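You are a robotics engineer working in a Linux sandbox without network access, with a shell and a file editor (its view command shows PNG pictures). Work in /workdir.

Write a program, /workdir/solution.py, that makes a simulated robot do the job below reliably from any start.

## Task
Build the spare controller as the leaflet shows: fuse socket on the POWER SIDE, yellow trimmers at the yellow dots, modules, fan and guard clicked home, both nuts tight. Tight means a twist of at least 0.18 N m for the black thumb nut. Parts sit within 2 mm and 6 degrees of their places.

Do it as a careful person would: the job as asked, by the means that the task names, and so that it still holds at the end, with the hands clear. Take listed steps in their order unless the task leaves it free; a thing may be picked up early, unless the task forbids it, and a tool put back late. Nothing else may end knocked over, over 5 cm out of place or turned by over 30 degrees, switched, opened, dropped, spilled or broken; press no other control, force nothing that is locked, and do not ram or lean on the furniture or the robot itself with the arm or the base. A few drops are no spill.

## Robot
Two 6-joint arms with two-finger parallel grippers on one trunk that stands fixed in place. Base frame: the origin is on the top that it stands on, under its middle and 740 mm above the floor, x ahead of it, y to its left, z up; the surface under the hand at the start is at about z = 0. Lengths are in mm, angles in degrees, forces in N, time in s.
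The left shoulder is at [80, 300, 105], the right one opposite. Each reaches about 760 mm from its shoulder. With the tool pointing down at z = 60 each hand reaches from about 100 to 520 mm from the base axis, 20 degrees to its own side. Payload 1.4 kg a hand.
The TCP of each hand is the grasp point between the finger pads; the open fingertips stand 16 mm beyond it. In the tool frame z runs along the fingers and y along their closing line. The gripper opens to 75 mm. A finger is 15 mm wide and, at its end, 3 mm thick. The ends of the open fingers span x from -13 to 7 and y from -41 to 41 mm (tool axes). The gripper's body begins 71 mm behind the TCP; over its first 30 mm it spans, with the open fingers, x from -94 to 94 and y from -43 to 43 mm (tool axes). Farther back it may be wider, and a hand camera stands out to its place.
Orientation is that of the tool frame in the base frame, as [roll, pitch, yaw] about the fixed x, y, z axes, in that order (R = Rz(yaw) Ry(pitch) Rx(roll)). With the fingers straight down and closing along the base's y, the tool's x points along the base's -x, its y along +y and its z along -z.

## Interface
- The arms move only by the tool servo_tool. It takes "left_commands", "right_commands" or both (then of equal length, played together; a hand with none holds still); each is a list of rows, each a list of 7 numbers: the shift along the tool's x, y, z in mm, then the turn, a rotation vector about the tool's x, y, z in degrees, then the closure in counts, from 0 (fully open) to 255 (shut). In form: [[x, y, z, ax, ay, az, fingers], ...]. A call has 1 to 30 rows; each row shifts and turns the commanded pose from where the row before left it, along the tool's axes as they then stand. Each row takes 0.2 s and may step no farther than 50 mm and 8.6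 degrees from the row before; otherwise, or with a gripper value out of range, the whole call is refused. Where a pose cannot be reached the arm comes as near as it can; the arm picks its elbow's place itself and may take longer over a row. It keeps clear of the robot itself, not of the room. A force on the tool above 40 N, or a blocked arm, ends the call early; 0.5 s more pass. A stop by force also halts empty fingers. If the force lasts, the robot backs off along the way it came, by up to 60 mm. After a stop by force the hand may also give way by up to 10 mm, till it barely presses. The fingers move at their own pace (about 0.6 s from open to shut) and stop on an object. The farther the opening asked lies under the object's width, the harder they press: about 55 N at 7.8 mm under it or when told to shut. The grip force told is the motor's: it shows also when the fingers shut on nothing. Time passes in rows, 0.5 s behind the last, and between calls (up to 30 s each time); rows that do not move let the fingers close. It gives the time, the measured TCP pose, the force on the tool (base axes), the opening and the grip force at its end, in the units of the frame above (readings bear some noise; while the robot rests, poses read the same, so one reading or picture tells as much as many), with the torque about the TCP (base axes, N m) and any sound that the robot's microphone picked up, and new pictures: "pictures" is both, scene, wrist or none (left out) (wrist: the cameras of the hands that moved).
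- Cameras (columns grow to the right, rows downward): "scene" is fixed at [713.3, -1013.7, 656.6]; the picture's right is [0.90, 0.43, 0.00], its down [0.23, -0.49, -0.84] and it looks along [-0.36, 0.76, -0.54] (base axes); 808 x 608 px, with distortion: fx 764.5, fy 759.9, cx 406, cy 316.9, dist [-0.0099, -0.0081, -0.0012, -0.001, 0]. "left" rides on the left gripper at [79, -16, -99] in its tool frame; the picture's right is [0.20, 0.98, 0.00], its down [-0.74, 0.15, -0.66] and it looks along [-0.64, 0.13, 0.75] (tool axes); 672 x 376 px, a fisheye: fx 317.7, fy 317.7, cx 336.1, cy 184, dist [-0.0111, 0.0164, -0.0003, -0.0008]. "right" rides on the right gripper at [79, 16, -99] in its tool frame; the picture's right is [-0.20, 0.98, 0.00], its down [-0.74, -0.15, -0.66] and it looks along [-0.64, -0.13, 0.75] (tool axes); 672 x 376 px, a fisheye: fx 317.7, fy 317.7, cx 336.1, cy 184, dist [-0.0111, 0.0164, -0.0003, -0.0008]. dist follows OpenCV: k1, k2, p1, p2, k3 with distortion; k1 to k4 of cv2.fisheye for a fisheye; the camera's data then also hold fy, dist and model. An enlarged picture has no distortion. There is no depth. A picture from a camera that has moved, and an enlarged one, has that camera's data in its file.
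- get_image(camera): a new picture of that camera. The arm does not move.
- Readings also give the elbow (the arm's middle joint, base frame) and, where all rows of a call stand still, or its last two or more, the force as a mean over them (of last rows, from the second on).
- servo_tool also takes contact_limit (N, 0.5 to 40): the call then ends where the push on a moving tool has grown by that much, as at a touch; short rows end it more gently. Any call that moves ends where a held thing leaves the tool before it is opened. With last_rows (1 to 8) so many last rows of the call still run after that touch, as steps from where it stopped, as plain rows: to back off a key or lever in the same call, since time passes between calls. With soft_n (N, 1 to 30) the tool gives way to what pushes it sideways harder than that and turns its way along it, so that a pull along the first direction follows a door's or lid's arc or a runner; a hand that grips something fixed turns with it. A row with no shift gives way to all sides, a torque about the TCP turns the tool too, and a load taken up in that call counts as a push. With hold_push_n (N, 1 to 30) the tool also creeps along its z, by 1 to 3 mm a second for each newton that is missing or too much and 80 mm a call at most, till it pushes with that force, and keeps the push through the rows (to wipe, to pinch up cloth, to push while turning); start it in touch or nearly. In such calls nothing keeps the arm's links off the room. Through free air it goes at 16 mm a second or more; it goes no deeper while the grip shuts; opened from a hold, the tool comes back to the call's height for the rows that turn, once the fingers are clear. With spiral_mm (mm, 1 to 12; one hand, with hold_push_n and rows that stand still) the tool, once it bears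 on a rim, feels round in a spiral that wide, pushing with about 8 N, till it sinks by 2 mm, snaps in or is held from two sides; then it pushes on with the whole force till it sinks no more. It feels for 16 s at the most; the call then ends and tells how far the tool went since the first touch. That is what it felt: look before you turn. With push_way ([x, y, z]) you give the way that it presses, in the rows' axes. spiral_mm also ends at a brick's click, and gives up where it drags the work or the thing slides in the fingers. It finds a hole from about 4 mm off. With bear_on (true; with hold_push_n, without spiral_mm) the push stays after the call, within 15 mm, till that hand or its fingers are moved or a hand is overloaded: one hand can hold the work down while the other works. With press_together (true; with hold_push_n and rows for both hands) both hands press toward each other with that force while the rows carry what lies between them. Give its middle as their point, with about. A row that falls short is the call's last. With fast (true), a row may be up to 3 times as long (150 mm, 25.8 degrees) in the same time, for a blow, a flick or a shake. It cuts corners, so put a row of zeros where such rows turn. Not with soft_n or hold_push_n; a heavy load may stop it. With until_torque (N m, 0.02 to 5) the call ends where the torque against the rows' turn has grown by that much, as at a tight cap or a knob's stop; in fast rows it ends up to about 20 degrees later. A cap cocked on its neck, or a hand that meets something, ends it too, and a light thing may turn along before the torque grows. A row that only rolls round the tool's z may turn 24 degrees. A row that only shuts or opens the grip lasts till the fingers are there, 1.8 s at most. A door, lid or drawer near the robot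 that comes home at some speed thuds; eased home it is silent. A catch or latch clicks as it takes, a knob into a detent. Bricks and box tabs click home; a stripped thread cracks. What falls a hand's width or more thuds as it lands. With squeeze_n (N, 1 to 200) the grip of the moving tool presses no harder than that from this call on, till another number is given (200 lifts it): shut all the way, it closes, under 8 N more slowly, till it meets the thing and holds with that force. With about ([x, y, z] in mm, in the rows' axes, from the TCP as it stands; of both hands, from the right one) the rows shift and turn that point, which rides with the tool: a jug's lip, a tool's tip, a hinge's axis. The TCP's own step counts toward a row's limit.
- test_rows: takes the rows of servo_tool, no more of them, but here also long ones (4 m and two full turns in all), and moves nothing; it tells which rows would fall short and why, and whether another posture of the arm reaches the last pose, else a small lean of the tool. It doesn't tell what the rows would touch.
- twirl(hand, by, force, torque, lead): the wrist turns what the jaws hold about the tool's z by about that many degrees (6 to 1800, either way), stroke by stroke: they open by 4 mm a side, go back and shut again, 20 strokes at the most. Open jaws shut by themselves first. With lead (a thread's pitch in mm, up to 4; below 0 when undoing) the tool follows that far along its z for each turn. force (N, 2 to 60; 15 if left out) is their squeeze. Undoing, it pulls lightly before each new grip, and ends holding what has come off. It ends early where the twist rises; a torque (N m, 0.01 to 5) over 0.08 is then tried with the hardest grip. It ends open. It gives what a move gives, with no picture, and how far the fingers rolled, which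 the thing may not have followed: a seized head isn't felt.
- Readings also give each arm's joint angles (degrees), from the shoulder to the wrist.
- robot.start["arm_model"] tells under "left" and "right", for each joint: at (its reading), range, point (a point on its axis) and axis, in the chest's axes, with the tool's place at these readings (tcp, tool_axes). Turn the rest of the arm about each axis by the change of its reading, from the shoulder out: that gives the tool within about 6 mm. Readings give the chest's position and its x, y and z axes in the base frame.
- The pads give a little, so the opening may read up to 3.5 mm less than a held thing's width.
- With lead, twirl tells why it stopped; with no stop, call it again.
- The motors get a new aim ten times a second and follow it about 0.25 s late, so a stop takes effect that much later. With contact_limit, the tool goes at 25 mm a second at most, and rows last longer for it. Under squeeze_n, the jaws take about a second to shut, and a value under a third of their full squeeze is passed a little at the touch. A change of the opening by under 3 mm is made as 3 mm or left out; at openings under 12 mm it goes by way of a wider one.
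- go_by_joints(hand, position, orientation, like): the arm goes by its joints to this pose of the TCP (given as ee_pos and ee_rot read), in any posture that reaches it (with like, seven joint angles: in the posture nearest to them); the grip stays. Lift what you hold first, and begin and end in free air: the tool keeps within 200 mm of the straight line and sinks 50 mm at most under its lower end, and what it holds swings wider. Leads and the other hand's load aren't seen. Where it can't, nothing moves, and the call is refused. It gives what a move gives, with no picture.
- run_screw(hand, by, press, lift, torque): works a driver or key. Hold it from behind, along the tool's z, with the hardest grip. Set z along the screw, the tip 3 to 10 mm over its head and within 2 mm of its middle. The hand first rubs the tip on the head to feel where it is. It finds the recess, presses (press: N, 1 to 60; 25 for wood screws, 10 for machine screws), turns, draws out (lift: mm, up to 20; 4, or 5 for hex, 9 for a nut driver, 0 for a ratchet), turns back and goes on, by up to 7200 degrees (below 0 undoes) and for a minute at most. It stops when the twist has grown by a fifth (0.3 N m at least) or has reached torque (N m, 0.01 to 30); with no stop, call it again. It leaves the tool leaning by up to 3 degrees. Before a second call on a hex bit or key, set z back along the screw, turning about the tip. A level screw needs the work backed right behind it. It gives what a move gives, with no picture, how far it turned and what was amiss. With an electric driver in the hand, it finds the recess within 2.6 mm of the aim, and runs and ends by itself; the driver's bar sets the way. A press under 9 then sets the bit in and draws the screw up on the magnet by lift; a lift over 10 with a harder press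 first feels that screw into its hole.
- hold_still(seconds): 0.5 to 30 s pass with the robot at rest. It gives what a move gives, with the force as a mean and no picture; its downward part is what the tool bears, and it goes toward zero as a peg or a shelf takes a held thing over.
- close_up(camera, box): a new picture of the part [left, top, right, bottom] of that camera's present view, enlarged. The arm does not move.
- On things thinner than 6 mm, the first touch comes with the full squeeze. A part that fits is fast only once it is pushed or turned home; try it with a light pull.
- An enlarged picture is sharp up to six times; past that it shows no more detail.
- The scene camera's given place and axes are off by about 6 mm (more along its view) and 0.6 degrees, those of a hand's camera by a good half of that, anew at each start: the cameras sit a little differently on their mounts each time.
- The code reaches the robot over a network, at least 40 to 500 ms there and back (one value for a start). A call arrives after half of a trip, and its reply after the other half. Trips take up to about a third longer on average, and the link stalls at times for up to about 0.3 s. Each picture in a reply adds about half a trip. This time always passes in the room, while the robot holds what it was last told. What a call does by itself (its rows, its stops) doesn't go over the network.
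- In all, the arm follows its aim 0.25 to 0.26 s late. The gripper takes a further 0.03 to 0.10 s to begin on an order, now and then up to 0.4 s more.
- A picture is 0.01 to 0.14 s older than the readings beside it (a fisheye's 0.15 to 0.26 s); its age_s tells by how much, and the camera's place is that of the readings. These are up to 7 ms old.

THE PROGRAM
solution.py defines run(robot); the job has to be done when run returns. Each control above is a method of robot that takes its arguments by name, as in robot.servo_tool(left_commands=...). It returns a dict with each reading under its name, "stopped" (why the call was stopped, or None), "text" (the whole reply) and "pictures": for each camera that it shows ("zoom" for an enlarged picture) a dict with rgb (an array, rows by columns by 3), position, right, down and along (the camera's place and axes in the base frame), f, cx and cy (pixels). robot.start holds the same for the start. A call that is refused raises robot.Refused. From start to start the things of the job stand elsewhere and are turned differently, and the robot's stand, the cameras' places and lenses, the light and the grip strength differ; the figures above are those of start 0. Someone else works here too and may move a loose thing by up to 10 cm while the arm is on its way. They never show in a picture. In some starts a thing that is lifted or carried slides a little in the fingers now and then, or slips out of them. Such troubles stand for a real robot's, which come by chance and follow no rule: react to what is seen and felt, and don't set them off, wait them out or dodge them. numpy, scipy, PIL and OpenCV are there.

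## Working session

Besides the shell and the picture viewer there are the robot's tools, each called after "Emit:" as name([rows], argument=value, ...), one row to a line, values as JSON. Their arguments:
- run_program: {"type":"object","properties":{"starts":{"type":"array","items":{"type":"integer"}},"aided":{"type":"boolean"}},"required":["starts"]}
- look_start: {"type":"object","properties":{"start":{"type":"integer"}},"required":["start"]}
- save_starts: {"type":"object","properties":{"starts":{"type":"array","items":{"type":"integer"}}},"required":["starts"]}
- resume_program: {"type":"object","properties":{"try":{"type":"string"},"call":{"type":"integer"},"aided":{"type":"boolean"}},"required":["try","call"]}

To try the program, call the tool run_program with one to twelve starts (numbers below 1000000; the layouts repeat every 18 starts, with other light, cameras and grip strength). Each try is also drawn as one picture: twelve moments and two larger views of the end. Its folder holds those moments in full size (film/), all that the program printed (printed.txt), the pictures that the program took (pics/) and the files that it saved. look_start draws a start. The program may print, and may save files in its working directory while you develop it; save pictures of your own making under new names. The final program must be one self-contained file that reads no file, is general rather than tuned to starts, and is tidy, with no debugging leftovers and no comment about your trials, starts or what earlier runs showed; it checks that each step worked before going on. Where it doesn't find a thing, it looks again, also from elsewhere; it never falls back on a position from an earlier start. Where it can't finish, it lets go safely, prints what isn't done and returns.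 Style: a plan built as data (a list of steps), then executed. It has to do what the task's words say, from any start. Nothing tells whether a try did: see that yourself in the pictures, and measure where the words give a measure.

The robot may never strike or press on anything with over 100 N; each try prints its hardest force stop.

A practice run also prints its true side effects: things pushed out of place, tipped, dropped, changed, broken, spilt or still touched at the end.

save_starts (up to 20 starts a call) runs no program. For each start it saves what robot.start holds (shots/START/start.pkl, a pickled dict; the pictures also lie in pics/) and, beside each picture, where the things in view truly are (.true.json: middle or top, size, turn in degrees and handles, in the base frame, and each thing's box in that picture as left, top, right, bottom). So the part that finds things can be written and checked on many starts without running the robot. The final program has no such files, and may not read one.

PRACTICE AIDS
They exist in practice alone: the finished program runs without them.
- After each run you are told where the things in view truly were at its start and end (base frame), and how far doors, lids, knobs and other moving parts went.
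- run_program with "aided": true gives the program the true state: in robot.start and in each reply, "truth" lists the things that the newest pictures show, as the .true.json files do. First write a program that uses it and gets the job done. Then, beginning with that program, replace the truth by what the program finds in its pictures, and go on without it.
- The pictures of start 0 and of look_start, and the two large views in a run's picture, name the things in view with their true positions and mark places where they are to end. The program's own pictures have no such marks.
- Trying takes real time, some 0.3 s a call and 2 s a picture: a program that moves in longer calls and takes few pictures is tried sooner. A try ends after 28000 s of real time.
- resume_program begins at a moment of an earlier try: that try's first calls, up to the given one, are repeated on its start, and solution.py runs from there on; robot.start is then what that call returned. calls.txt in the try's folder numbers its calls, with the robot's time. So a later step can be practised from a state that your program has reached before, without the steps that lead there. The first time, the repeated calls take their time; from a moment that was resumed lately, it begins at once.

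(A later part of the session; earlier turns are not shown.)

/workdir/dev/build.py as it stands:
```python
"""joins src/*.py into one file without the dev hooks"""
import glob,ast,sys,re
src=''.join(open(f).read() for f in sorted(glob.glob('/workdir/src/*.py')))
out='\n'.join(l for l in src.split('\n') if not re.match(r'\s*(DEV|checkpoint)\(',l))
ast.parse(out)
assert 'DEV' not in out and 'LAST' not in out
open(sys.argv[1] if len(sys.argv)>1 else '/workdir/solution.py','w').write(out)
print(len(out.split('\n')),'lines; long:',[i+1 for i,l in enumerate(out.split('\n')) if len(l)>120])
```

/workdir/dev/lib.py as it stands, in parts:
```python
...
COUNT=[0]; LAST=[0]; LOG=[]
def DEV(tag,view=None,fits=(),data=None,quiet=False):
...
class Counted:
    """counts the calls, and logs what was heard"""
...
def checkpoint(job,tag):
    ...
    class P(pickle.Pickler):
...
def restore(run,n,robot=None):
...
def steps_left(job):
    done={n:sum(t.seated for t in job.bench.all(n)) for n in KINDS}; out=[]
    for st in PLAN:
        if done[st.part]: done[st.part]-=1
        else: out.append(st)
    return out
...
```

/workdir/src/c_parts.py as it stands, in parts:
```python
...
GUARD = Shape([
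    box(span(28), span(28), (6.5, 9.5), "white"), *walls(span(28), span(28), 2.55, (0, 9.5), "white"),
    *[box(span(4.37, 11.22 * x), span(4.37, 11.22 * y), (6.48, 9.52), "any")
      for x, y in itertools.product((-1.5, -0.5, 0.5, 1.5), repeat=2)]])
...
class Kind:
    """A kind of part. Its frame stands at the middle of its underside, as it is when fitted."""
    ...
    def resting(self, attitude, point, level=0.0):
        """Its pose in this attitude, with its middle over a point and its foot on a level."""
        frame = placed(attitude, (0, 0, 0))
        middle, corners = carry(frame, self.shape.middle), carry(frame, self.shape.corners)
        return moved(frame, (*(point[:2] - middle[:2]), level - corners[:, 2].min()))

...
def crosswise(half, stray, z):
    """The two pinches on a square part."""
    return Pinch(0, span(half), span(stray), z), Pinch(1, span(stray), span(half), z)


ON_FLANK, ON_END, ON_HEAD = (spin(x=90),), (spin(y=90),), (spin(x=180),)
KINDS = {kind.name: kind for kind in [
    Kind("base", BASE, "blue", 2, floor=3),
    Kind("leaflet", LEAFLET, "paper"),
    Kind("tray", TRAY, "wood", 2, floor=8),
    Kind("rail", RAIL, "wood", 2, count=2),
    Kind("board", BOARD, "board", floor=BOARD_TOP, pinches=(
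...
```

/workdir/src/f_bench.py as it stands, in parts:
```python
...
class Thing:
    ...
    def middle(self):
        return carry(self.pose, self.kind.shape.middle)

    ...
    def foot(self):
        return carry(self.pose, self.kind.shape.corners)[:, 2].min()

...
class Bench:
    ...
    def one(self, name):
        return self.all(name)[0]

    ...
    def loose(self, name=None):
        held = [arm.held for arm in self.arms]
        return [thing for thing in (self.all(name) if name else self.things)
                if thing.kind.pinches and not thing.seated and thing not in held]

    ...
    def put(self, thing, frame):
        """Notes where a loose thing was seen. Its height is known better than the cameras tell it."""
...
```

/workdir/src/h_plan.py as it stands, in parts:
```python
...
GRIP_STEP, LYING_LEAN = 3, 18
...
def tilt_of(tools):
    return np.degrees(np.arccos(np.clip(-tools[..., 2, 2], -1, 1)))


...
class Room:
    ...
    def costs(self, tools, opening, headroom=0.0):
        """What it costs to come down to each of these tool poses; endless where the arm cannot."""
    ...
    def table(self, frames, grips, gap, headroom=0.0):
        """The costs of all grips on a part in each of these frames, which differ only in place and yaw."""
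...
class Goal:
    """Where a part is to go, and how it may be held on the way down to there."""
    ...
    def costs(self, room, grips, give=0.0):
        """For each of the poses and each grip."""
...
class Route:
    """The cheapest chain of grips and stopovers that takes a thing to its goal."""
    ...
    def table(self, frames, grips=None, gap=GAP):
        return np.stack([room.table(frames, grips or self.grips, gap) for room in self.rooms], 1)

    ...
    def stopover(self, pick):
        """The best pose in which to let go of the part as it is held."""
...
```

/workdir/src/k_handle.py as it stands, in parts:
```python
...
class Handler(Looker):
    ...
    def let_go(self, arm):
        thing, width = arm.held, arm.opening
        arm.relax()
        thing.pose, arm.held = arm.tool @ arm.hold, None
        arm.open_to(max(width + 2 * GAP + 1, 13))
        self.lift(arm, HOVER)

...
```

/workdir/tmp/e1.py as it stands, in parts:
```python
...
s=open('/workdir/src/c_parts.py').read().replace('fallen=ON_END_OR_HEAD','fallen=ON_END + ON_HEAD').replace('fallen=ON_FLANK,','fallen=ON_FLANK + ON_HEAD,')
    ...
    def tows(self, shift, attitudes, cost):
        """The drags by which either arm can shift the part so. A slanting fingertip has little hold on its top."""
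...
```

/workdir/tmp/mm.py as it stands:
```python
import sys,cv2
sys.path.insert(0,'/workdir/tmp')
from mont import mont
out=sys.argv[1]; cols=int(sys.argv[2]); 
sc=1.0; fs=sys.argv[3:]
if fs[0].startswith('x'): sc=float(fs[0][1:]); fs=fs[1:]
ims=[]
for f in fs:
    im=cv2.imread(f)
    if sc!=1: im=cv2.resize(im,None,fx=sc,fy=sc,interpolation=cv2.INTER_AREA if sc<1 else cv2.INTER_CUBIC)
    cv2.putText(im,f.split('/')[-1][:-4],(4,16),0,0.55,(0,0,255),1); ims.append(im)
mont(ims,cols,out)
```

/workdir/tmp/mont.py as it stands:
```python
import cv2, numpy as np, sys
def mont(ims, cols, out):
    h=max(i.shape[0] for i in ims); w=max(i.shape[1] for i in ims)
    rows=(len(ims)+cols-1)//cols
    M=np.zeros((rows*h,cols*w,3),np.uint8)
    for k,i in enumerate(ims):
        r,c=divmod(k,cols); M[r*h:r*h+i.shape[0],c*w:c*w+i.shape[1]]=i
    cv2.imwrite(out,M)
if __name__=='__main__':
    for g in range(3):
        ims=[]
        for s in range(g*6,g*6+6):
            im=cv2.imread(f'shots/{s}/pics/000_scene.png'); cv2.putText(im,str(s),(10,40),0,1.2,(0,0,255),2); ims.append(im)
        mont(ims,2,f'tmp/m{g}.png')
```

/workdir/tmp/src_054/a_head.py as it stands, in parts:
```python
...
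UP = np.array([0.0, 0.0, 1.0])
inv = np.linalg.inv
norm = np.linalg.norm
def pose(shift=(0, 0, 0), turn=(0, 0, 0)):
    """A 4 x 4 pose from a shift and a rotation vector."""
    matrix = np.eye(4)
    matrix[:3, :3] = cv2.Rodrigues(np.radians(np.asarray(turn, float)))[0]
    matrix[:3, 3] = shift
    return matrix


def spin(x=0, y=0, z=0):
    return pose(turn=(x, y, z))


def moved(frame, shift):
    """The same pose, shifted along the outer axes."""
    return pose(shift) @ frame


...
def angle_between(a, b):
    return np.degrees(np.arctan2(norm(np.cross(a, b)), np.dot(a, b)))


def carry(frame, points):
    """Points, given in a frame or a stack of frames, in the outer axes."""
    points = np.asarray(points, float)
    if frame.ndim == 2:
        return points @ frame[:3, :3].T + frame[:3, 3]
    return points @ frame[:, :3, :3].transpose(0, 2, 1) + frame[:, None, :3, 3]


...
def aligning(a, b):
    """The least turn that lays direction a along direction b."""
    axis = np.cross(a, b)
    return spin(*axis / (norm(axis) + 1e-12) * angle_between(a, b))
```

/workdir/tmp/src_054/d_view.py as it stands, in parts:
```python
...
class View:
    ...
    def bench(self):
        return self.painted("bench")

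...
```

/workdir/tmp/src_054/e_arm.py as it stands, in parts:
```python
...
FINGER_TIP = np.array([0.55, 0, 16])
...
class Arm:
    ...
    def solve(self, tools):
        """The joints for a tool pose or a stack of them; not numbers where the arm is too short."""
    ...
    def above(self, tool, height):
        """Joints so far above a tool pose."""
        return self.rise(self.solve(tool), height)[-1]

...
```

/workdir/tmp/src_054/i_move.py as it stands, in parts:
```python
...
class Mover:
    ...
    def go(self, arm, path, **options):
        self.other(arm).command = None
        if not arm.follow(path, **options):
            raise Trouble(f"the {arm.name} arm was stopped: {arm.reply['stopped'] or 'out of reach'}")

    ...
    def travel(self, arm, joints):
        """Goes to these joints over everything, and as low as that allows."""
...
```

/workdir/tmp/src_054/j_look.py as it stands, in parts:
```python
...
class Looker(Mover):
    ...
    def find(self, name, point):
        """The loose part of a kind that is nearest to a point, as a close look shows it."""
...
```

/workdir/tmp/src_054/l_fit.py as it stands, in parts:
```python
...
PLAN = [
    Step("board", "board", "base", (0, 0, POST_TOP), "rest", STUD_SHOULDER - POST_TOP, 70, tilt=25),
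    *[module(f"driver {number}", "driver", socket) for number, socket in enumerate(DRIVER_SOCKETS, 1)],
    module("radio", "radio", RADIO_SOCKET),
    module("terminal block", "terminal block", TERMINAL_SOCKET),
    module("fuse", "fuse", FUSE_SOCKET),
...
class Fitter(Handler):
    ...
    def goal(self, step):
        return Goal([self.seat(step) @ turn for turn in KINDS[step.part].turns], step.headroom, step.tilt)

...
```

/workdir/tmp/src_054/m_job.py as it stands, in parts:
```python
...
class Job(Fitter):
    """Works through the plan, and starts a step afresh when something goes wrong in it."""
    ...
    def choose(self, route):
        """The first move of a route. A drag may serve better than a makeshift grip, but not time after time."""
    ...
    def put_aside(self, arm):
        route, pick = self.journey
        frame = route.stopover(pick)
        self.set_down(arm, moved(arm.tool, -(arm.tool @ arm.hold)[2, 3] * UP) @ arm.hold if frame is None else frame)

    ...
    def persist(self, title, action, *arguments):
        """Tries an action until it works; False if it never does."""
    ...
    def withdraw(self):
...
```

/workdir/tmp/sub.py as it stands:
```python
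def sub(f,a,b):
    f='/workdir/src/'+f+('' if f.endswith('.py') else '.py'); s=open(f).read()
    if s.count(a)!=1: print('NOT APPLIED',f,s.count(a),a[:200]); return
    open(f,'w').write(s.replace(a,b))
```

```bash
cd /workdir/runs; grep -E 'route |set down|TROUBLE|hold ' 055_start11/log.txt | cut -c1-130 | head -24; echo ...; grep -E 'route fan|route guard' 055_start4/log.txt | cut -c1-120 | sed -n '1,4p;30,33p'; grep -h -A0 TROUBLE 055_start11/log.txt | cut -c1-200 | head -4
```

```text
38 route nut left  [  0.7   8.   24.8  33.  410.1 100.1   7.4]
41 TROUBLE flip nut  the nut is not where it was @ persist>flip>fetch>take>pick>reach_for>sight
57 route nut left  [  0.6   8.   24.8   9.  442.7  18.5   7.4]
69 hold nut 0.83x0.93/0.78 [ 1.1  0.  -0.3  0.3  0.2  0.2 23.7]
69 set down  [520.  390.7   1.3   9.    0.3  12.5   0.    1. ]
72 hold nut 0.82x0.83/0.80 [-0.5 -0.5 -0.3  0.  -0.2 -0.1 23.7]
79 route nut left  [  0.6   8.   24.8   0.  519.6 391.6   7.4]
91 hold nut 0.88x0.73/0.84 [-1.5 -0.2 -0.1 -0.2 -0.1  0.3 23.9]
91 set down  [386.4  17.6   0.    0.    0.2  12.    0.    1. ]
94 hold nut 0.88x0.85/0.84 [ 0.4  0.5  0.3 -0.2  0.1 -0.1 23.9]
101 route nut left  [  0.5   8.   24.8   2.8 387.8  19.9   7.6]
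113 hold nut 0.83x0.90/0.84 [-0.4 -0.3  0.2  0.4  0.2 -0.2 23.9]
113 set down  [481.1 463.2   0.    0.    3.1  12.    0.    1. ]
116 hold nut 0.85x0.83/0.83 [-0.4  0.2  0.4  0.1 -0.1  0.1 23.9]
123 route nut left  [  0.2   8.   24.8   0.  479.  465.9   7.4]
133 hold nut 0.85x0.72/0.85 [-0.4 -0.4  0.5  0.1 -0.4  0.1 23.9]
133 set down  [535.  378.3   0.    0.    0.5  12.    0.    1. ]
136 hold nut 0.87x0.69/0.84 [-0.4  0.3  0.2  0.1 -0.1  0.  23.9]
143 route nut left  [  0.3   8.   24.8   3.  536.  380.1   7.4]
154 hold nut 0.84x0.74/0.86 [ 0.3 -0.5 -0.3  0.4  0.   0.5 23.7]
154 set down  [396.9   1.2   0.    0.    3.1  12.    0.    1. ]
157 hold nut 0.87x0.83/0.83 [-0.1  0.7  0.7 -0.3  0.1 -0.  23.7]
164 route nut right  [  0.2   8.   24.8  33.  399.6   2.4   7.4]
191 hold nut 0.85x0.85/0.83 [ 1.9 -0.2 -0.3  0.9  0.1  0.1 23.7]
...
605 route fan left  [  0.8   8.   50.   32.8 381.  259.8   9.7]
623 route fan left  [  0.5   8.   50.   30.2  23.  591.9   9.7]
644 route fan left  [  0.7   8.   50.    5.9 380.1 625.7   9.6]
663 route fan left  [  0.5   8.   50.    0.4  47.8 594.    9.8]
1203 route guard left  [  0.4   8.   56.    0.5 405.9  60.    5.1]
1226 route guard left  [  0.6   8.   56.    0.3 -23.5 613.7   4.9]
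1245 route guard left  [  0.7   8.   56.    0.2 154.8 471.7   4.9]
1267 route guard left  [  0.6   8.   56.   30.1 144.7 497.    4.8]
41 TROUBLE flip nut  the nut is not where it was @ persist>flip>fetch>take>pick>reach_for>sight
--
267 TROUBLE flip nut  the nut cannot be brought into a fit hold @ persist>flip>fetch
--
```

```bash
cd /workdir/tmp; cat > e2.py <<'E'
from sub import sub
sub('c_parts','crosswise(25, 9, (11.5, 19))','crosswise(25, 9, (11.5, 16.5))')
sub('c_parts','crosswise(28, 9, (2, 9.5))','crosswise(28, 9, (2, 7.5))')
sub('c_parts','crosswise(12.4, 6, (4, 14))','crosswise(12.4, 6, (4, 12.5))')
sub('h_plan','''        costs = 20 * bumps.max(0) + lengths / 400
''','''        costs = 20 * bumps.max(0) + lengths / 400
        reaches = [norm(np.r_[frames, [thing.pose]][:, :2, 3] - room.arm.foot[:2], axis=1) for room in self.rooms]
        *after, before = np.min(reaches, 0)
        costs[np.array(after) > max(before - 8, EASY_REACH)] = np.inf
''')
sub('h_plan','''        for number in np.argsort(costs)[:min(40, np.isfinite(costs).sum())]:
            if best and best.cost < costs[number] + 1.5:
                break
            for drag in self.tows(ways[number] * lengths[number], attitudes, costs[number]):
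''','''        for number in np.argsort(costs)[:np.isfinite(costs).sum()]:
            if best and best.cost < costs[number] + 1.5:
                break
            for drag in self.tows(ways[number] * lengths[number], attitudes, costs[number], anyhow):
''')
sub('h_plan','''    def tows(self, shift, attitudes, cost):''','''    def tows(self, shift, attitudes, cost, anyhow):''')
sub('h_plan','''        risks = 2.0 * (tilts > 40), 5.3 - 5 * abs(way @ thing.pose[:3, :3]).max()
''','''        risks = np.where(tilts > 40, 4 if anyhow else np.inf, 0), 5.3 - 5 * abs(way @ thing.pose[:3, :3]).max()
''')
sub('h_plan','GRIP_STEP, LYING_LEAN = 3, 18','GRIP_STEP, LYING_LEAN, EASY_REACH = 3, 18, 600')
sub('h_plan','''        thing, count = self.thing, 150''','''        thing, count = self.thing, 200''')
E
python e2.py; cat > g4.py <<'E'
import sys; sys.path.insert(0,'/workdir/dev')
import lib
from lib import *
def sim(job,th,goal,n=6):
    out=[]
    for k in range(n):
        t=time.time(); r=Route(job.bench,th,goal,job.random); m=job.choose(r); dt=round(time.time()-t,1)
        if m is None: out.append('NONE'); break
        if isinstance(m,Drag):
            T=th.pose@m.approach; hook=(carry(T,FINGER_TIP)-th.middle)[2]<2
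            out.append(f'{"hook" if hook else "top"}{m.shift[:2].round()}t{tilt_of(T):.0f}/{dt}s')
            th.pose=moved(th.pose,m.shift if hook or tilt_of(T)<42 else m.shift/norm(m.shift)*7); continue
        arm=m.room.arm; arm.hold=inv(m.grip.pose); arm.held=th
        out.append(f'pick c{m.cost:.1f} t{tilt_of(th.pose@m.approach):.0f} up{th.pose[2,2]:.1f}/{dt}s')
        ok=goal.costs(m.room,[m.grip],give=1.5).min()<np.inf
        if not ok: th.pose=r.stopover(m); 
        arm.held=None
        if ok: out.append('OK'); break
        rest=min([*th.kind.rests,*th.kind.fallen],key=lambda q:min(angle_between(q[2,:3],(th.pose@u)[2,:3]) for u in th.kind.turns))
        u=min(th.kind.turns,key=lambda u:angle_between(rest[2,:3],(th.pose@u)[2,:3])); P=th.pose@u
        th.pose=th.kind.resting(aligning(P[:3,:3]@rest[2,:3],UP)@P,th.middle)
    return ' | '.join(out)
if __name__=='__main__':
  for run,ti in (('054_start142','fan done'),('046_start98','fan done'),('050_start124','fan done')):
    n=[int(l.split()[0]) for l in open(f'/workdir/runs/{run}/log.txt') if 'CHECKPOINT '+ti in l][0]
    job=restore(run,n); st=steps_left(job)[0]; th=job.bench.loose(st.part)[0]
    print(run,th.middle.round(),sim(job,th,job.goal(st),8),flush=True)
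  for run in ('054_start143','054_start147'):
    n=[int(l.split()[0]) for l in open(f'/workdir/runs/{run}/log.txt') if 'CHECKPOINT hood done' in l][0]
    for name in ('fan','guard','nut'):
      job=restore(run,n); st=next(s for s in PLAN if s.part==name); th=job.bench.loose(name)[0]
      th.pose=th.kind.resting(th.pose@spin(x=180),th.middle)
      print(run,n,name,th.middle.round(),sim(job,th,job.goal(st)),flush=True)
E
python g4.py 2>&1 | grep -v choose
```

```text
054_start142 [ 763. -268.    5.] hook[-48.  53.]t60/6.8s | pick c3.7 t48 up1.0/3.0s | pick c1.0 t0 up1.0/2.0s | OK
046_start98 [ 729. -195.    5.] hook[-77. -28.]t59/3.6s | pick c2.4 t42 up1.0/2.5s | pick c1.0 t0 up1.0/2.4s | OK
050_start124 [ 762. -276.    5.] hook[-33.  42.]t53/5.6s | hook[-63. -30.]t57/3.8s | pick c2.4 t42 up1.0/2.4s | pick c1.0 t0 up1.0/2.2s | OK
054_start143 717 fan [ 627. -253.   10.] pick c1.3 t30 up-1.0/6.4s | pick c0.8 t6 up-1.0/7.6s | pick c0.3 t0 up-1.0/8.5s | pick c0.6 t15 up-1.0/8.4s | pick c0.6 t33 up-1.0/9.1s | pick c0.2 t21 up-1.0/10.1s
054_start143 717 guard [ 722. -402.    5.] top[-84. -77.]t40/5.7s | pick c5.6 t42 up-1.0/5.8s | pick c3.7 t48 up-1.0/6.6s | pick c2.4 t42 up-0.0/3.3s | pick c1.1 t0 up1.0/2.3s | OK
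054_start143 717 nut [ 510. -154.    7.] pick c0.4 t9 up-1.0/9.0s | pick c0.6 t3 up-1.0/10.2s | pick c0.4 t0 up-1.0/8.3s | pick c0.6 t3 up-1.0/9.1s | pick c0.6 t0 up-1.0/9.3s | pick c0.7 t33 up-1.0/8.7s
054_start147 801 fan [461. 316.  10.] pick c0.3 t3 up-1.0/8.0s | pick c0.6 t3 up-1.0/7.5s | pick c0.4 t0 up-1.0/10.6s | pick c0.4 t30 up-1.0/10.2s | pick c0.5 t6 up-1.0/8.6s | pick c0.5 t0 up-1.0/7.4s
054_start147 801 guard [409. 177.   5.] pick c5.3 t6 up-1.0/5.2s | pick c5.3 t48 up-1.0/4.9s | pick c3.8 t6 up-0.0/3.3s | pick c2.5 t42 up0.0/2.7s | pick c1.1 t0 up1.0/1.8s | OK
054_start147 801 nut [450. 457.   7.] pick c0.5 t3 up-1.0/7.6s | pick c0.7 t33 up-1.0/7.4s | pick c0.4 t0 up-1.0/7.2s | pick c0.3 t3 up-1.0/7.5s | pick c0.4 t0 up-1.0/10.7s | pick c0.4 t3 up-1.0/10.0s
```

```bash
cd /workdir/tmp; cat > g5.py <<'E'
from g4 import *
for name in ('fan','nut','guard'):
      job=restore('054_start147',801); st=next(s for s in PLAN if s.part==name); th=job.bench.loose(name)[0]
      th.pose=th.kind.resting(th.pose@spin(x=180),th.middle)
      r=Route(job.bench,th,job.goal(st),job.random)
      print(name,'clean',np.mean([g.clean for g in r.grips]))
      for fr in r.stops:
        ok=np.isfinite(r.table(fr)).any((0,1)).reshape(4,120)
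        def runs(o):
            i=np.flatnonzero(o!=np.roll(o,1))*3; return list(i)
        print('  up',fr[0][2,:3].round(),len(fr),[runs(o) for o in ok])
E
python g5.py | sed 's/np.int64//g'
```

```text
fan clean 1.0
  up [0. 0. 1.] 120 [[(219), (312)], [(231), (324)], [(129), (222)], [(141), (234)]]
  up [0. 1. 0.] 120 [[(126), (222)], [(141), (237)], [], []]
  up [ 0.  0. -1.] 120 [[(42), (126)], [(57), (141)], [(36), (312)], [(51), (327)]]
nut clean 1.0
  up [0. 0. 1.] 120 [[(222), (306)], [(237), (321)], [(132), (216)], [(147), (231)]]
  up [0. 1. 0.] 120 [[(132), (219)], [(144), (231)], [], []]
  up [ 0.  0. -1.] 120 [[(42), (126)], [(57), (141)], [(36), (312)], [(51), (327)]]
guard clean 1.0
  up [0. 0. 1.] 120 [[(222), (306)], [(237), (321)], [(132), (216)], [(147), (231)]]
  up [0. 1. 0.] 120 [[(126), (225)], [(138), (237)], [], []]
  up [ 0.  0. -1.] 120 [[(42), (126)], [(57), (141)], [(36), (312)], [(51), (327)]]
```

```bash
cd /workdir/tmp; cat > e3.py <<'E'
from sub import sub
sub('h_plan','''        up = self.thing.pose[2, :3]
        turn_over = up[2] < -0.7 and not self.kind.lying        # which takes a stop on its flank
        rests += [(rest, 0) for rest in self.kind.fallen if turn_over or angle_between(rest[2, :3], up) < 40]
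''','''        up = self.thing.pose[2, :3]
        if up[2] < -0.7 and not self.kind.lying:        # it is turned over by way of its flank
            rests += [(rest, self.kind.lean) for rest in self.kind.fallen]
        else:
            rests += [(rest, 0) for rest in self.kind.fallen if angle_between(rest[2, :3], up) < 40]
''')
sub('c_parts','''Kind("guard", GUARD, "white", 4, fallen=ON_FLANK + ON_HEAD, pinches''','''Kind("guard", GUARD, "white", 4, fallen=ON_FLANK + ON_HEAD, lean=3, pinches''')
sub('f_bench','''        propped = thing.kind.name == "board" and (gap > 3 or level > 0)
''','''        propped = thing.kind.name == "board" and (gap > 3 or level > 0)
''')
E
python e3.py; cat > g6.py <<'E'
from g4 import *
for run,n in (('054_start143',717),('054_start147',801)):
    for name in ('fan','guard','nut'):
      job=restore(run,n); st=next(s for s in PLAN if s.part==name); th=job.bench.loose(name)[0]
      th.pose=th.kind.resting(th.pose@spin(x=180),th.middle)
      print(run,n,name,th.middle.round(),sim(job,th,job.goal(st)),flush=True)
# the other way round, for the experiment
for name in ('nut','fan','guard'):
    job=restore('055_start11',int([l.split()[0] for l in open('/workdir/runs/055_start11/log.txt') if 'CHECKPOINT bearings' in l][0]))
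    base=job.bench.one('base'); k=KINDS[name]; th=job.bench.loose(name)[0]
    r=Route(job.bench,th,Goal([base.pose@pose((0,0,80))],20,10),job.random)
    fr=r.stops[0]; fr=fr[np.argsort(norm(fr[:,:2,3]-base.middle[:2],axis=1))[:40]]
    g=Goal([f@pose(k.shape.middle)@spin(x=180)@pose(-k.shape.middle) for f in fr],10,50)
    k.lying=ON_FLANK; lib.LYING_LEAN=max(k.lean,3)
    print('flip',name,sim(job,th,g),flush=True); k.lying=()
E
python g6.py 2>&1 | grep -v choose
```

```text
054_start143 717 fan [ 627. -253.   10.] pick c5.3 t30 up-1.0/4.7s | pick c2.4 t36 up-0.0/2.9s | pick c1.0 t0 up1.0/1.8s | OK
054_start143 717 guard [ 722. -402.    5.] top[-84. -77.]t40/4.9s | pick c5.6 t42 up-1.0/4.5s | pick c2.4 t42 up-0.0/3.2s | pick c1.1 t0 up1.0/1.9s | OK
054_start143 717 nut [ 510. -154.    7.] pick c5.4 t9 up-1.0/5.4s | pick c4.1 t48 up-1.0/5.6s | pick c2.6 t36 up-0.0/3.2s | pick c1.1 t0 up1.0/2.2s | OK
054_start147 801 fan [461. 316.  10.] pick c5.4 t0 up-1.0/4.7s | pick c3.9 t48 up-1.0/5.4s | pick c2.4 t39 up-0.0/2.9s | pick c1.0 t0 up1.0/2.0s | OK
054_start147 801 guard [409. 177.   5.] pick c5.3 t6 up-1.0/5.2s | pick c4.6 t48 up-1.0/4.8s | pick c3.9 t27 up-0.0/3.2s | pick c2.5 t42 up0.0/2.5s | pick c1.1 t0 up1.0/1.6s | OK
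054_start147 801 nut [450. 457.   7.] pick c5.8 t48 up-1.0/5.1s | pick c2.8 t36 up-0.0/3.2s | pick c1.0 t0 up1.0/2.3s | OK
flip nut pick c0.5 t32 up1.0/9.2s | pick c0.7 t6 up1.0/8.6s | pick c0.7 t3 up1.0/10.1s | pick c0.6 t33 up1.0/8.6s | pick c0.3 t3 up1.0/9.0s | pick c0.9 t0 up1.0/8.9s
flip fan pick c0.3 t3 up1.0/8.5s | pick c0.6 t3 up1.0/8.0s | pick c0.3 t30 up1.0/8.2s | pick c0.1 t33 up1.0/7.0s | pick c0.3 t30 up1.0/7.7s | pick c0.3 t18 up1.0/8.0s
flip guard pick c7.1 t39 up1.0/7.0s | pick c5.1 t48 up1.0/6.7s | pick c2.9 t3 up-0.0/6.2s | pick c1.7 t42 up0.0/5.4s | OK
```

```bash
cd /workdir; cat > dev/exp1.py <<'E'
import sys; sys.path.insert(0,'/workdir/dev')
import lib,os,re
import numpy as np
from lib import *
class Limited(Counted):
    def __getattr__(s,name):
        if COUNT[0]>330: raise SystemExit
        return Counted.__getattr__(s,name)
def run(robot):
    try: work(robot)
    except SystemExit: print('cut short')
def work(robot):
    start=int(os.getcwd().split('start')[-1]); n={11:'nut',4:'fan',5:'guard',13:'nut',15:'fan'}[start]
    job=Job(Limited(robot)); job.persist('b',job.get_bearings)
    base=job.bench.one('base'); step=next(s for s in PLAN if s.part==n); k=KINDS[n]
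    th=job.find(n,base.middle); r=Route(job.bench,th,Goal([base.pose@pose((0,0,80))],20,10),job.random)
    fr=r.stops[0]; fr=fr[np.argsort(norm(fr[:,:2,3]-base.middle[:2],axis=1))[:40]]
    g=Goal([moved(f@pose(k.shape.middle)@spin(x=180)@pose(-k.shape.middle),7*UP) for f in fr],10,56)
    k.lying=ON_FLANK; lib.LYING_LEAN=max(k.lean,3)
    job.goal=lambda st:g; job.seat=lambda st:th.pose
    arm,seat=job.fetch(step)
    job.travel(arm,arm.above(seat@inv(arm.hold),20)); job.go(arm,[arm.solve(moved(seat,2*UP)@inv(arm.hold))],stride=5)
    th=arm.held; job.let_go(arm); job.bench.put(th,th.pose)
    k.lying=(); lib.LYING_LEAN=18; del job.goal, job.seat
    checkpoint(job,'flipped')
    job.seat=lambda st: base.pose@pose((*st.seat[:2],50))
    f0=job.find; first=[seat[:3,3]]
    job.find=lambda name,point: f0(name,first.pop() if first else point)
    def fetch():
        arm,seat=job.fetch(step); DEV('FETCHED '+n); job.put_aside(arm)
    lib.ATTEMPTS=2; job.persist(n,fetch); job.withdraw()
E
cat > tmp/g7.py <<'E'
from g4 import *
for name in ('nut','fan','guard'):
    job=restore('055_start11',int([l.split()[0] for l in open('/workdir/runs/055_start11/log.txt') if 'CHECKPOINT bearings' in l][0]))
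    base=job.bench.one('base'); k=KINDS[name]; th=job.bench.loose(name)[0]
    r=Route(job.bench,th,Goal([base.pose@pose((0,0,80))],20,10),job.random)
    fr=r.stops[0]; fr=fr[np.argsort(norm(fr[:,:2,3]-base.middle[:2],axis=1))[:40]]
    g=Goal([moved(f@pose(k.shape.middle)@spin(x=180)@pose(-k.shape.middle),7*UP) for f in fr],10,56)
    k.lying=ON_FLANK; lib.LYING_LEAN=max(k.lean,3)
    print('flip',name,sim(job,th,g),flush=True); k.lying=()
E
cd tmp; python g7.py | grep -v choose
```

```text
flip nut pick c0.5 t32 up1.0/9.5s | pick c0.7 t6 up1.0/9.1s | pick c0.7 t3 up1.0/10.9s | pick c0.6 t33 up1.0/8.9s | pick c0.3 t3 up1.0/9.4s | pick c0.9 t0 up1.0/9.2s
flip fan pick c4.8 t45 up1.0/6.4s | pick c2.5 t54 up0.0/4.8s | OK
flip guard pick c7.1 t39 up1.0/5.5s | pick c4.6 t48 up1.0/5.5s | pick c3.1 t15 up-0.0/4.9s | pick c1.7 t54 up0.0/4.2s | OK
```

```bash
cd /workdir; sed -i 's/,7\*UP) for f in fr\],10,56)/,(16 if k.name=="nut" else 7)*UP) for f in fr],10,58)/' dev/exp1.py tmp/g7.py; sed -i "s/for name in ('nut','fan','guard')/for name in ('nut',)/" tmp/g7.py; cd tmp; python g7.py | grep -v choose; cd ..; cp dev/exp1.py solution.py
```

```text
flip nut pick c3.8 t47 up1.0/8.1s | pick c1.8 t48 up0.0/7.1s | OK
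```

Emit:
run_program(starts=[11,4,5,13])

```text
start 11: the program ran to its end; ended at 507 s after 229 calls; force stops 0; side effects: none; picture: runs/056_start11/film.png
truly, at the start (base frame, mm): circuit board middle [138.0, 111.0, 10.0], turned 88.0 degrees; blue hood middle [385.0, 349.0, 23.0], turned -83.0 degrees; motor driver middle [463.0, -218.0, 8.0], turned -82.0 degrees; motor driver middle [234.0, -72.0, 8.0], turned 163.0 degrees; motor driver middle [149.0, -6.0, 8.0], turned -174.0 degrees; motor driver middle [460.0, -285.0, 8.0], turned 175.0 degrees; motor driver middle [103.0, -56.0, 8.0], turned -154.0 degrees; red fuse middle [361.0, -64.0, 4.0], turned 137.0 degrees; terminal block middle [475.0, -39.0, 7.0], turned -132.0 degrees; radio module middle [155.0, -110.0, 8.0], turned 161.0 degrees; black fan middle [436.0, -109.0, 10.0], turned 170.0 degrees; white fan guard middle [382.0, -337.0, 5.0], turned 111.0 degrees; black thumb nut middle [418.0, 102.0, 8.0], turned -90.0 degrees; black thumb nut middle [451.0, 23.0, 8.0], turned 155.0 degrees; t-shaped letter middle [345.0, -455.0, 9.0], turned 175.0 degrees; l-shaped letter middle [260.0, -455.0, 9.0], turned 80.0 degrees
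truly, at the end (base frame, mm): circuit board middle [138.0, 111.0, 10.0], turned 88.0 degrees; blue hood middle [385.0, 349.0, 23.0], turned -83.0 degrees; motor driver middle [463.0, -218.0, 8.0], turned -82.0 degrees; motor driver middle [234.0, -72.0, 8.0], turned 163.0 degrees; motor driver middle [149.0, -6.0, 8.0], turned -174.0 degrees; motor driver middle [460.0, -285.0, 8.0], turned 175.0 degrees; motor driver middle [103.0, -56.0, 8.0], turned -154.0 degrees; red fuse middle [361.0, -64.0, 4.0], turned 137.0 degrees; terminal block middle [475.0, -39.0, 7.0], turned -132.0 degrees; radio module middle [155.0, -110.0, 8.0], turned 161.0 degrees; black fan middle [436.0, -109.0, 10.0], turned 171.0 degrees; white fan guard middle [382.0, -337.0, 5.0], turned 111.0 degrees; black thumb nut middle [403.0, 62.0, 8.0], turned -142.0 degrees; black thumb nut middle [451.0, 23.0, 8.0], turned 155.0 degrees

start 4: the program ran to its end; ended at 337 s after 135 calls; force stops 0; side effects: none; picture: runs/056_start4/film.png
truly, at the start (base frame, mm): circuit board middle [188.0, 641.0, 17.0], turned -11.0 degrees; blue hood middle [478.0, 805.0, 23.0], turned -124.0 degrees; motor driver middle [468.0, 49.0, 8.0], turned 97.0 degrees; motor driver middle [395.0, 161.0, 8.0], turned 31.0 degrees; motor driver middle [459.0, 431.0, 8.0], turned 134.0 degrees; motor driver middle [451.0, 149.0, 8.0], turned -44.0 degrees; motor driver middle [266.0, 443.0, 14.0], turned -23.0 degrees; red fuse middle [177.0, 248.0, 4.0], turned 36.0 degrees; terminal block middle [406.0, 415.0, 7.0], turned 132.0 degrees; black fan middle [381.0, 252.0, 10.0], turned 121.0 degrees; white fan guard middle [489.0, 165.0, 5.0], turned -79.0 degrees; black thumb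 nut middle [342.0, 636.0, 8.0], turned 79.0 degrees; black thumb nut middle [448.0, 310.0, 8.0], turned -173.0 degrees; routed sign board middle [295.0, -400.0, 9.0], turned -90.0 degrees; o-shaped letter middle [430.0, -135.0, 9.0], turned -70.0 degrees; e-shaped letter middle [345.0, -135.0, 9.0], turned -115.0 degrees
truly, at the end (base frame, mm): circuit board middle [188.0, 641.0, 17.0], turned -11.0 degrees; blue hood middle [478.0, 805.0, 23.0], turned -124.0 degrees; motor driver middle [468.0, 49.0, 8.0], turned 97.0 degrees; motor driver middle [395.0, 161.0, 8.0], turned 31.0 degrees; motor driver middle [459.0, 431.0, 8.0], turned 134.0 degrees; motor driver middle [451.0, 149.0, 8.0], turned -44.0 degrees; motor driver middle [266.0, 443.0, 14.0], turned -23.0 degrees; red fuse middle [177.0, 248.0, 4.0], turned 36.0 degrees; terminal block middle [406.0, 415.0, 7.0], turned 132.0 degrees; radio module middle [150.0, 176.0, 8.0], turned 127.0 degrees; black fan middle [177.0, 501.0, 10.0], turned 52.0 degrees; white fan guard middle [489.0, 165.0, 5.0], turned -79.0 degrees; black thumb nut middle [342.0, 636.0, 8.0], turned 79.0 degrees; black thumb nut middle [448.0, 310.0, 8.0], turned -173.0 degrees

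start 5: the program ran to its end; ended at 234 s after 83 calls; force stops 0; side effects: none; picture: runs/056_start5/film.png
truly, at the start (base frame, mm): circuit board middle [264.0, 391.0, 16.0], turned 106.0 degrees; blue hood middle [475.0, 376.0, 23.0], turned 6.0 degrees; motor driver middle [126.0, -244.0, 8.0], turned -168.0 degrees; motor driver middle [192.0, 124.0, 8.0], turned -67.0 degrees; motor driver middle [574.0, -273.0, 8.0], turned -57.0 degrees; motor driver middle [145.0, -20.0, 8.0], turned -90.0 degrees; motor driver middle [570.0, -200.0, 8.0], turned -74.0 degrees; red fuse middle [204.0, -108.0, 4.0], turned 108.0 degrees; terminal block middle [309.0, -318.0, 7.0], turned -177.0 degrees; radio module middle [153.0, -183.0, 8.0], turned -106.0 degrees; black fan middle [453.0, -76.0, 10.0], turned -30.0 degrees; white fan guard middle [402.0, -179.0, 5.0], turned 89.0 degrees; black thumb nut middle [395.0, 165.0, 8.0], turned 166.0 degrees; black thumb nut middle [392.0, 74.0, 8.0], turned -78.0 degrees; t-shaped letter middle [345.0, -455.0, 9.0], turned 175.0 degrees; l-shaped letter middle [260.0, -455.0, 9.0], turned 80.0 degrees
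truly, at the end (base frame, mm): circuit board middle [264.0, 391.0, 16.0], turned 106.0 degrees; blue hood middle [475.0, 376.0, 23.0], turned 6.0 degrees; motor driver middle [126.0, -244.0, 8.0], turned -168.0 degrees; motor driver middle [192.0, 124.0, 8.0], turned -67.0 degrees; motor driver middle [574.0, -273.0, 8.0], turned -57.0 degrees; motor driver middle [145.0, -20.0, 8.0], turned -90.0 degrees; motor driver middle [570.0, -200.0, 8.0], turned -74.0 degrees; red fuse middle [204.0, -108.0, 4.0], turned 108.0 degrees; terminal block middle [309.0, -318.0, 7.0], turned -177.0 degrees; radio module middle [153.0, -183.0, 8.0], turned -106.0 degrees; black fan middle [453.0, -76.0, 10.0], turned -30.0 degrees; white fan guard middle [422.0, 8.0, 5.0], turned -53.0 degrees; black thumb nut middle [395.0, 165.0, 8.0], turned 166.0 degrees; black thumb nut middle [392.0, 74.0, 8.0], turned -78.0 degrees

start 13: the program ran to its end; ended at 313 s after 139 calls; force stops 0; side effects: none; picture: runs/056_start13/film.png
truly, at the start (base frame, mm): circuit board middle [163.0, -128.0, 10.0], turned -23.0 degrees; blue hood middle [286.0, 74.0, 23.0], turned 123.0 degrees; motor driver middle [262.0, -328.0, 8.0], turned 152.0 degrees; motor driver middle [462.0, -86.0, 8.0], turned -32.0 degrees; motor driver middle [408.0, -359.0, 8.0], turned -81.0 degrees; motor driver middle [397.0, -99.0, 8.0], turned 125.0 degrees; motor driver middle [290.0, -276.0, 8.0], turned 135.0 degrees; red fuse middle [488.0, -328.0, 19.0], turned -45.0 degrees; terminal block middle [493.0, -426.0, 7.0], turned 164.0 degrees; radio module middle [724.0, -370.0, 8.0], turned -13.0 degrees; black fan middle [590.0, -177.0, 10.0], turned -115.0 degrees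; white fan guard middle [650.0, -296.0, 5.0], turned -22.0 degrees; black thumb nut middle [425.0, 36.0, 8.0], turned 66.0 degrees; black thumb nut middle [498.0, -166.0, 8.0], turned -4.0 degrees; leaflet middle [581.0, 73.0, 133.0], turned -45.0 degrees; l-shaped letter middle [718.0, -562.0, 9.0], turned 125.0 degrees
truly, at the end (base frame, mm): circuit board middle [163.0, -128.0, 10.0], turned -23.0 degrees; blue hood middle [286.0, 74.0, 23.0], turned 123.0 degrees; motor driver middle [262.0, -328.0, 8.0], turned 152.0 degrees; motor driver middle [462.0, -86.0, 8.0], turned -32.0 degrees; motor driver middle [408.0, -359.0, 8.0], turned -81.0 degrees; motor driver middle [397.0, -99.0, 8.0], turned 125.0 degrees; motor driver middle [290.0, -276.0, 8.0], turned 135.0 degrees; red fuse middle [488.0, -328.0, 19.0], turned -45.0 degrees; terminal block middle [493.0, -426.0, 7.0], turned 164.0 degrees; radio module middle [724.0, -370.0, 8.0], turned -13.0 degrees; black fan middle [590.0, -177.0, 10.0], turned -115.0 degrees; white fan guard middle [650.0, -296.0, 5.0], turned -22.0 degrees; black thumb nut middle [425.0, 36.0, 8.0], turned 66.0 degrees; black thumb nut middle [317.0, -330.0, 8.0], turned -117.0 degrees; leaflet middle [-192.0, 558.0, 133.0], turned -45.0 degrees; blue motor plate middle [-211.0, 298.0, 6.0], turned -49.0 degrees
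```

```bash
cd /workdir; python dev/build.py >/dev/null 2>&1; cd runs; for s in 11 4 5 13; do echo "== $s"; cat 056_start$s/printed.txt | cut -c1-150; grep -E ' drag |TROUBLE|FETCHED|route |CHECKP|spot (nut|fan|guard)|sight |other |hold ' 056_start$s/log.txt | awk 'f||/flipped/{f=1;print}' | cut -c1-110 | head -22; done
```

```text
== 11
97 CHECKPOINT flipped  [wall 290 cpu 104 mem 323] t=224
100 spot nut 0.73x0.99/1.00 [243.8 176.1   7.4   5.1]
100 route nut left  [  5.5   8.   24.8   3.  243.8 176.1   7.4]
103 sight nut 0.84x0.83/1.00 [ 2.26  2.06  1.39  0.61 -0.61  0.24]
111 hold nut 0.74x0.83/0.87 [-1.  -0.4  0.6  0.   0.5  0.4 23.9]
114 hold nut 0.80x0.80/0.87 [-0.7 -0.1 -0.5  0.1 -0.5  0.1 23.9]
121 spot nut 0.81x0.98/1.00 [341.7 189.4   7.4   2.1]
121 route nut left  [  5.5   8.   24.8   0.  341.7 189.4   7.4]
124 sight nut 0.86x0.82/1.00 [ 0.46 -0.82  0.45 -0.44  0.9   0.15]
132 hold nut 0.84x0.87/0.85 [-0.5 -0.3 -0.1  0.2 -0.2  0.  23.9]
135 hold nut 0.83x0.83/0.86 [ 1.   0.   0.2  0.1  0.2  0.1 23.9]
142 spot nut 0.89x0.98/1.00 [382.6 202.8   7.4   2.9]
142 route nut left  [  5.7   6.   24.8  33.  382.6 202.8   7.4]
145 sight nut 0.88x0.97/1.00 [-0.31  0.45  3.72  0.01  0.29 -0.08]
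151 hold nut 0.81x0.95/0.89 [-0.1 -0.5  0.3 -0.5  0.  -0.2 23.7]
154 hold nut 0.62x0.73/0.91 [ 1.1  0.  -0.   0.3  1.8 -0.1 23.7]
161 spot nut 0.81x0.87/1.00 [393.2  77.   12.6  -0.3]
161 spot nut 0.77x0.86/1.00 [443.2  20.2   7.4   0.7]
161 route nut right  [  3.3   4.   24.8  36.  393.2  77.   12.6]
181 sight nut 0.81x0.96/1.00 [-0.88 -1.42  0.15  0.81 -0.05  0.17]
190 hold nut 0.87x0.92/0.75 [ 1.1  0.2  1.4 -0.8 -0.3  0.1 23.5]
193 hold nut 0.90x0.84/0.71 [-0.5 -0.8 -0.3 -0.8 -0.4 -0.9 23.5]
== 4
72 CHECKPOINT flipped  [wall 269 cpu 102 mem 315] t=196
75 spot fan 0.85x0.97/1.00 [137.8 528.3   9.6   5.9]
75 route fan left  [  3.9   8.   50.   24.1 137.8 528.3   9.6]
78 sight fan 0.89x0.94/1.00 [-0.53 -4.86  2.58  1.04  0.59  0.06]
83 hold fan 0.84x0.90/0.73 [-1.2  0.   0.4 -0.2 -0.1 -0.1 49.1]
86 hold fan 0.73x0.84/0.84 [ 1.  -0.4  0.1 -0.1 -0.  -0.3 49.1]
93 spot fan 0.82x0.92/1.00 [179.2 461.4  25.1   0.5]
93 route fan left  [  2.3   4.   50.   33.3 179.2 461.4  25.1]
96 sight fan 0.78x0.99/1.00 [ 0.88  1.01  3.21  2.2  -2.89 -0.13]
104 hold fan 0.74x0.93/1.00 [ 0.5 -1.4 -1.2 -3.2  0.1 -2.1 50.2]
107 hold fan 0.78x0.97/1.00 [ 1.8 -0.3 -2.   0.  -0.5 -0.  50. ]
114 spot fan 0.89x0.93/1.00 [174.3 513.3   9.7   1.4]
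114 route fan left  [  1.    8.   50.    0.1 174.3 513.3   9.7]
117 sight fan 0.89x0.88/1.00 [1.33 3.25 2.65 0.82 0.45 0.28]
123 hold fan 0.91x0.82/0.88 [-0.3 -0.   0.4  0.2 -0.2  0.1 49. ]
123 FETCHED fan  
126 hold fan 0.83x0.89/0.88 [-0.2 -0.1 -0.   0.1  0.  -0.  49. ]
== 5
56 CHECKPOINT flipped  [wall 208 cpu 68 mem 308] t=167
59 spot guard 0.88x1.00/1.00 [439.2   2.4   4.8  -0.9]
59 route guard left  [  1.2   8.   56.    9.  439.2   2.4   4.8]
62 sight guard 0.86x1.00/1.00 [-1.2  -0.91  0.03 -0.19  0.37 -0.28]
70 hold guard 0.78x0.97/0.93 [-0.6 -0.1  0.3 -0.3 -0.2  0.  54.9]
70 FETCHED guard  
73 hold guard 0.79x1.00/0.92 [-0.6 -0.4 -0.3  0.5  0.1 -0.1 54.9]
== 13
75 CHECKPOINT flipped  [wall 227 cpu 73 mem 288] t=175
78 spot nut 0.78x0.93/1.00 [ 268.1 -419.6    7.4    4.2]
78 route nut right  [   4.6    8.    24.8   33.   268.1 -419.6    7.4]
81 sight nut 0.78x0.50/1.00 [-1.14  1.5   5.17  0.32 -0.43 -0.29]
86 hold nut 0.76x0.62/0.86 [-0.   0.2  0.5 -0.3 -0.1  0.3 23.7]
89 hold nut 0.72x0.94/0.88 [ 0.4  0.2 -0.4 -0.1 -0.5 -0.1 23.7]
96 spot nut 0.78x0.89/1.00 [ 351.3 -444.6   12.6   -0.3]
96 route nut right  [   2.6    8.    24.8   36.1  351.3 -444.6   12.6]
99 sight nut 0.82x0.90/1.00 [-2.54  1.86  1.82 -0.   -0.01  0.01]
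107 hold nut 0.83x0.92/0.74 [-0.3 -0.2 -0.3  0.  -0.1 -0.4 23.7]
110 hold nut 0.78x0.91/0.77 [ 0.7 -0.2 -0.6  0.6 -1.   0.1 23.7]
117 spot nut 0.71x0.98/1.00 [ 331.8 -384.6    7.4    5.4]
117 route nut right  [   1.     8.    24.8    0.   331.8 -384.6    7.4]
120 sight nut 0.87x0.82/1.00 [-1.2   0.59  2.07  0.98  0.16 -0.3 ]
126 hold nut 0.87x0.78/0.85 [ 0.3  0.3  0.6 -0.  -0.2  0.  23.9]
126 FETCHED nut  
129 hold nut 0.90x0.78/0.85 [ 0.1 -0.5  0.   0.   0.2 -0.1 23.9]
```

```bash
cd /workdir/runs; python ../tmp/mm.py /workdir/tmp/m.png 3 x0.75 056_start11/v/0103_sight_nut.jpg 056_start11/v/0145_sight_nut.jpg 056_start13/v/0081_sight_nut.jpg 056_start13/v/0120_sight_nut.jpg 056_start4/v/0078_sight_fan.jpg 056_start4/v/0117_sight_fan.jpg; grep -E 'route |set down|spot guard|hold ' 056_start5/log.txt | cut -c1-120 | head
```

```text
29 spot guard 0.69x1.00/1.00 [ 398.3 -184.2    4.8   -0. ]
35 spot guard 0.87x1.00/1.00 [ 396.5 -185.1    4.8    2.5]
38 spot guard 0.85x0.99/1.00 [ 397.7 -184.3    4.8    1.7]
38 route guard left  [   4.7    8.    56.    48.1  397.7 -184.3    4.8]
50 hold guard 0.85x0.98/0.98 [ -1.2  -0.3   1.2  -0.2 179.6   0.1  54.7]
59 spot guard 0.88x1.00/1.00 [439.2   2.4   4.8  -0.9]
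59 route guard left  [  1.2   8.   56.    9.  439.2   2.4   4.8]
70 hold guard 0.78x0.97/0.93 [-0.6 -0.1  0.3 -0.3 -0.2  0.  54.9]
70 set down  [417.6   5.7   0.5   1.    7.8   1.1   0.    1. ]
73 hold guard 0.79x1.00/0.92 [-0.6 -0.4 -0.3  0.5  0.1 -0.1 54.9]
```

View /workdir/tmp/m.png

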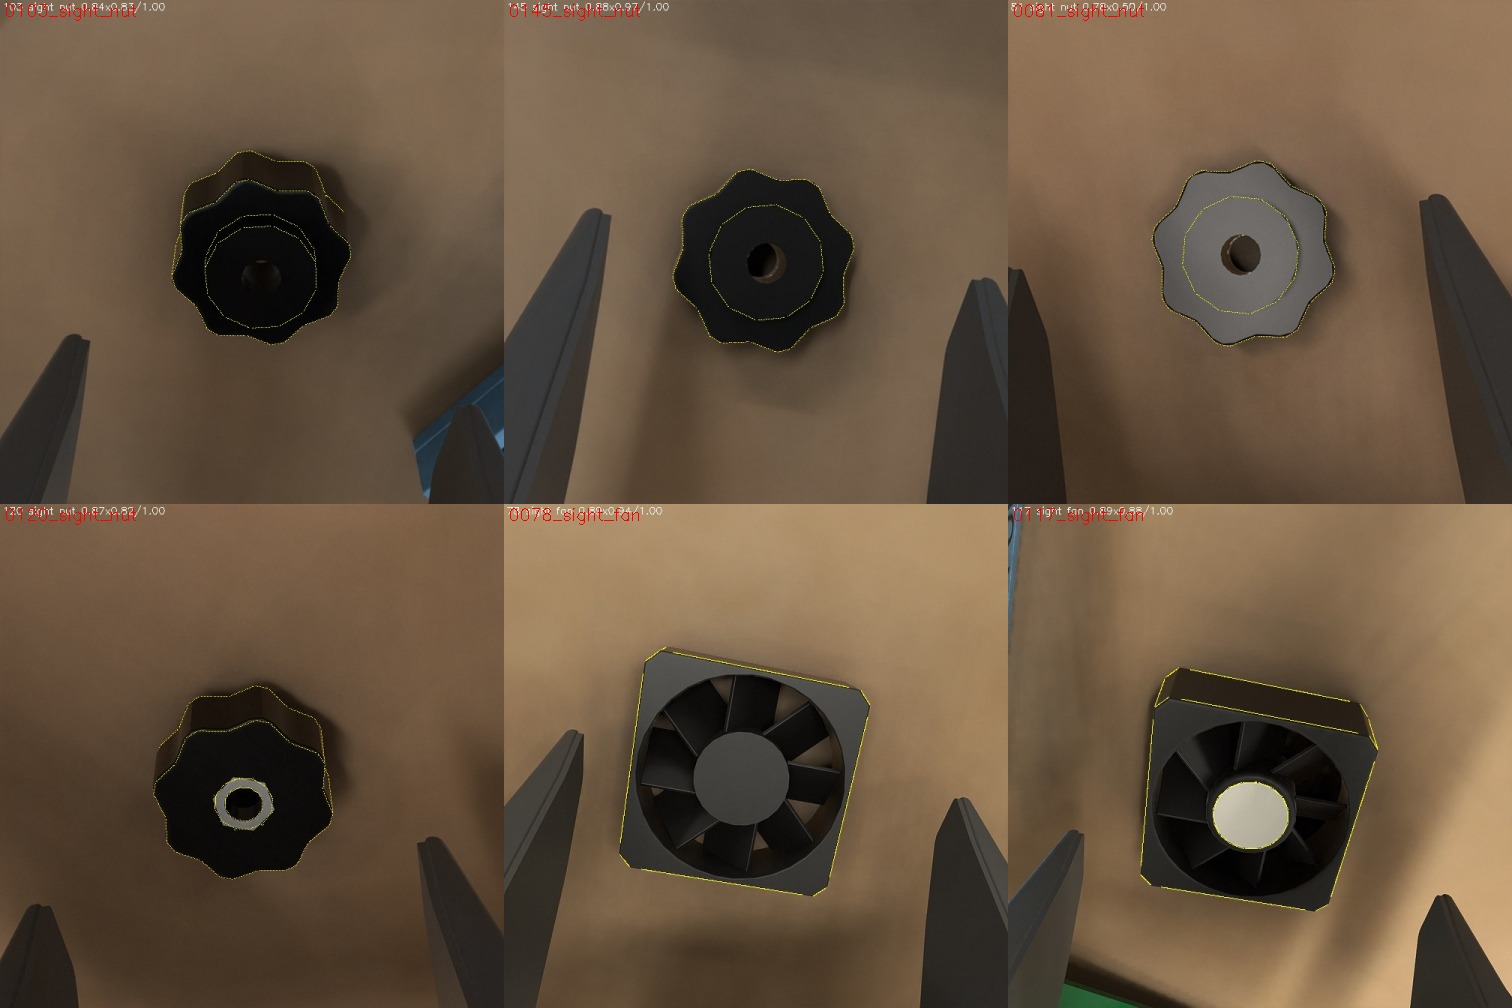

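```bash
cd /workdir/runs/056_start5; ls v | grep jpg | grep -E 'guard|survey' | tr '\n' ' '; awk '$1>=38 && $1<=56' log.txt | grep -v -E ' lag |  >' | cut -c1-130; python ../../tmp/mm.py /workdir/tmp/m.png 3 x0.75 v/0038_survey.jpg v/004*_sight_guard.jpg v/0050_hold_guard.jpg
```

```text
0032_survey.jpg 0035_survey.jpg 0038_survey.jpg 0041_sight_guard.jpg 0050_hold_guard.jpg 0059_survey.jpg 0062_sight_guard.jpg 0070_hold_guard.jpg 0073_hold_guard.jpg 38 spot guard 0.85x0.99/1.00 [ 397.7 -184.3    4.8    1.7]
38 survey  [ 396.5 -185.1    4.8]
38 route guard left  [   4.7    8.    56.    48.1  397.7 -184.3    4.8]
41 sight guard 0.76x1.00/1.00 [-1.59 -1.23  2.28 -0.7   0.3  -0.42]
46 at grip  [-0.8  0.7 -4.1  0.2  0.2 -0.1 49.  -0.8]
48 shut  [54.7 56.   0.1  1.3 -0.1  0.3 -0.1  0. ]
50 hold guard 0.85x0.98/0.98 [ -1.2  -0.3   1.2  -0.2 179.6   0.1  54.7]
56 CHECKPOINT flipped  [wall 208 cpu 68 mem 308] t=167
```

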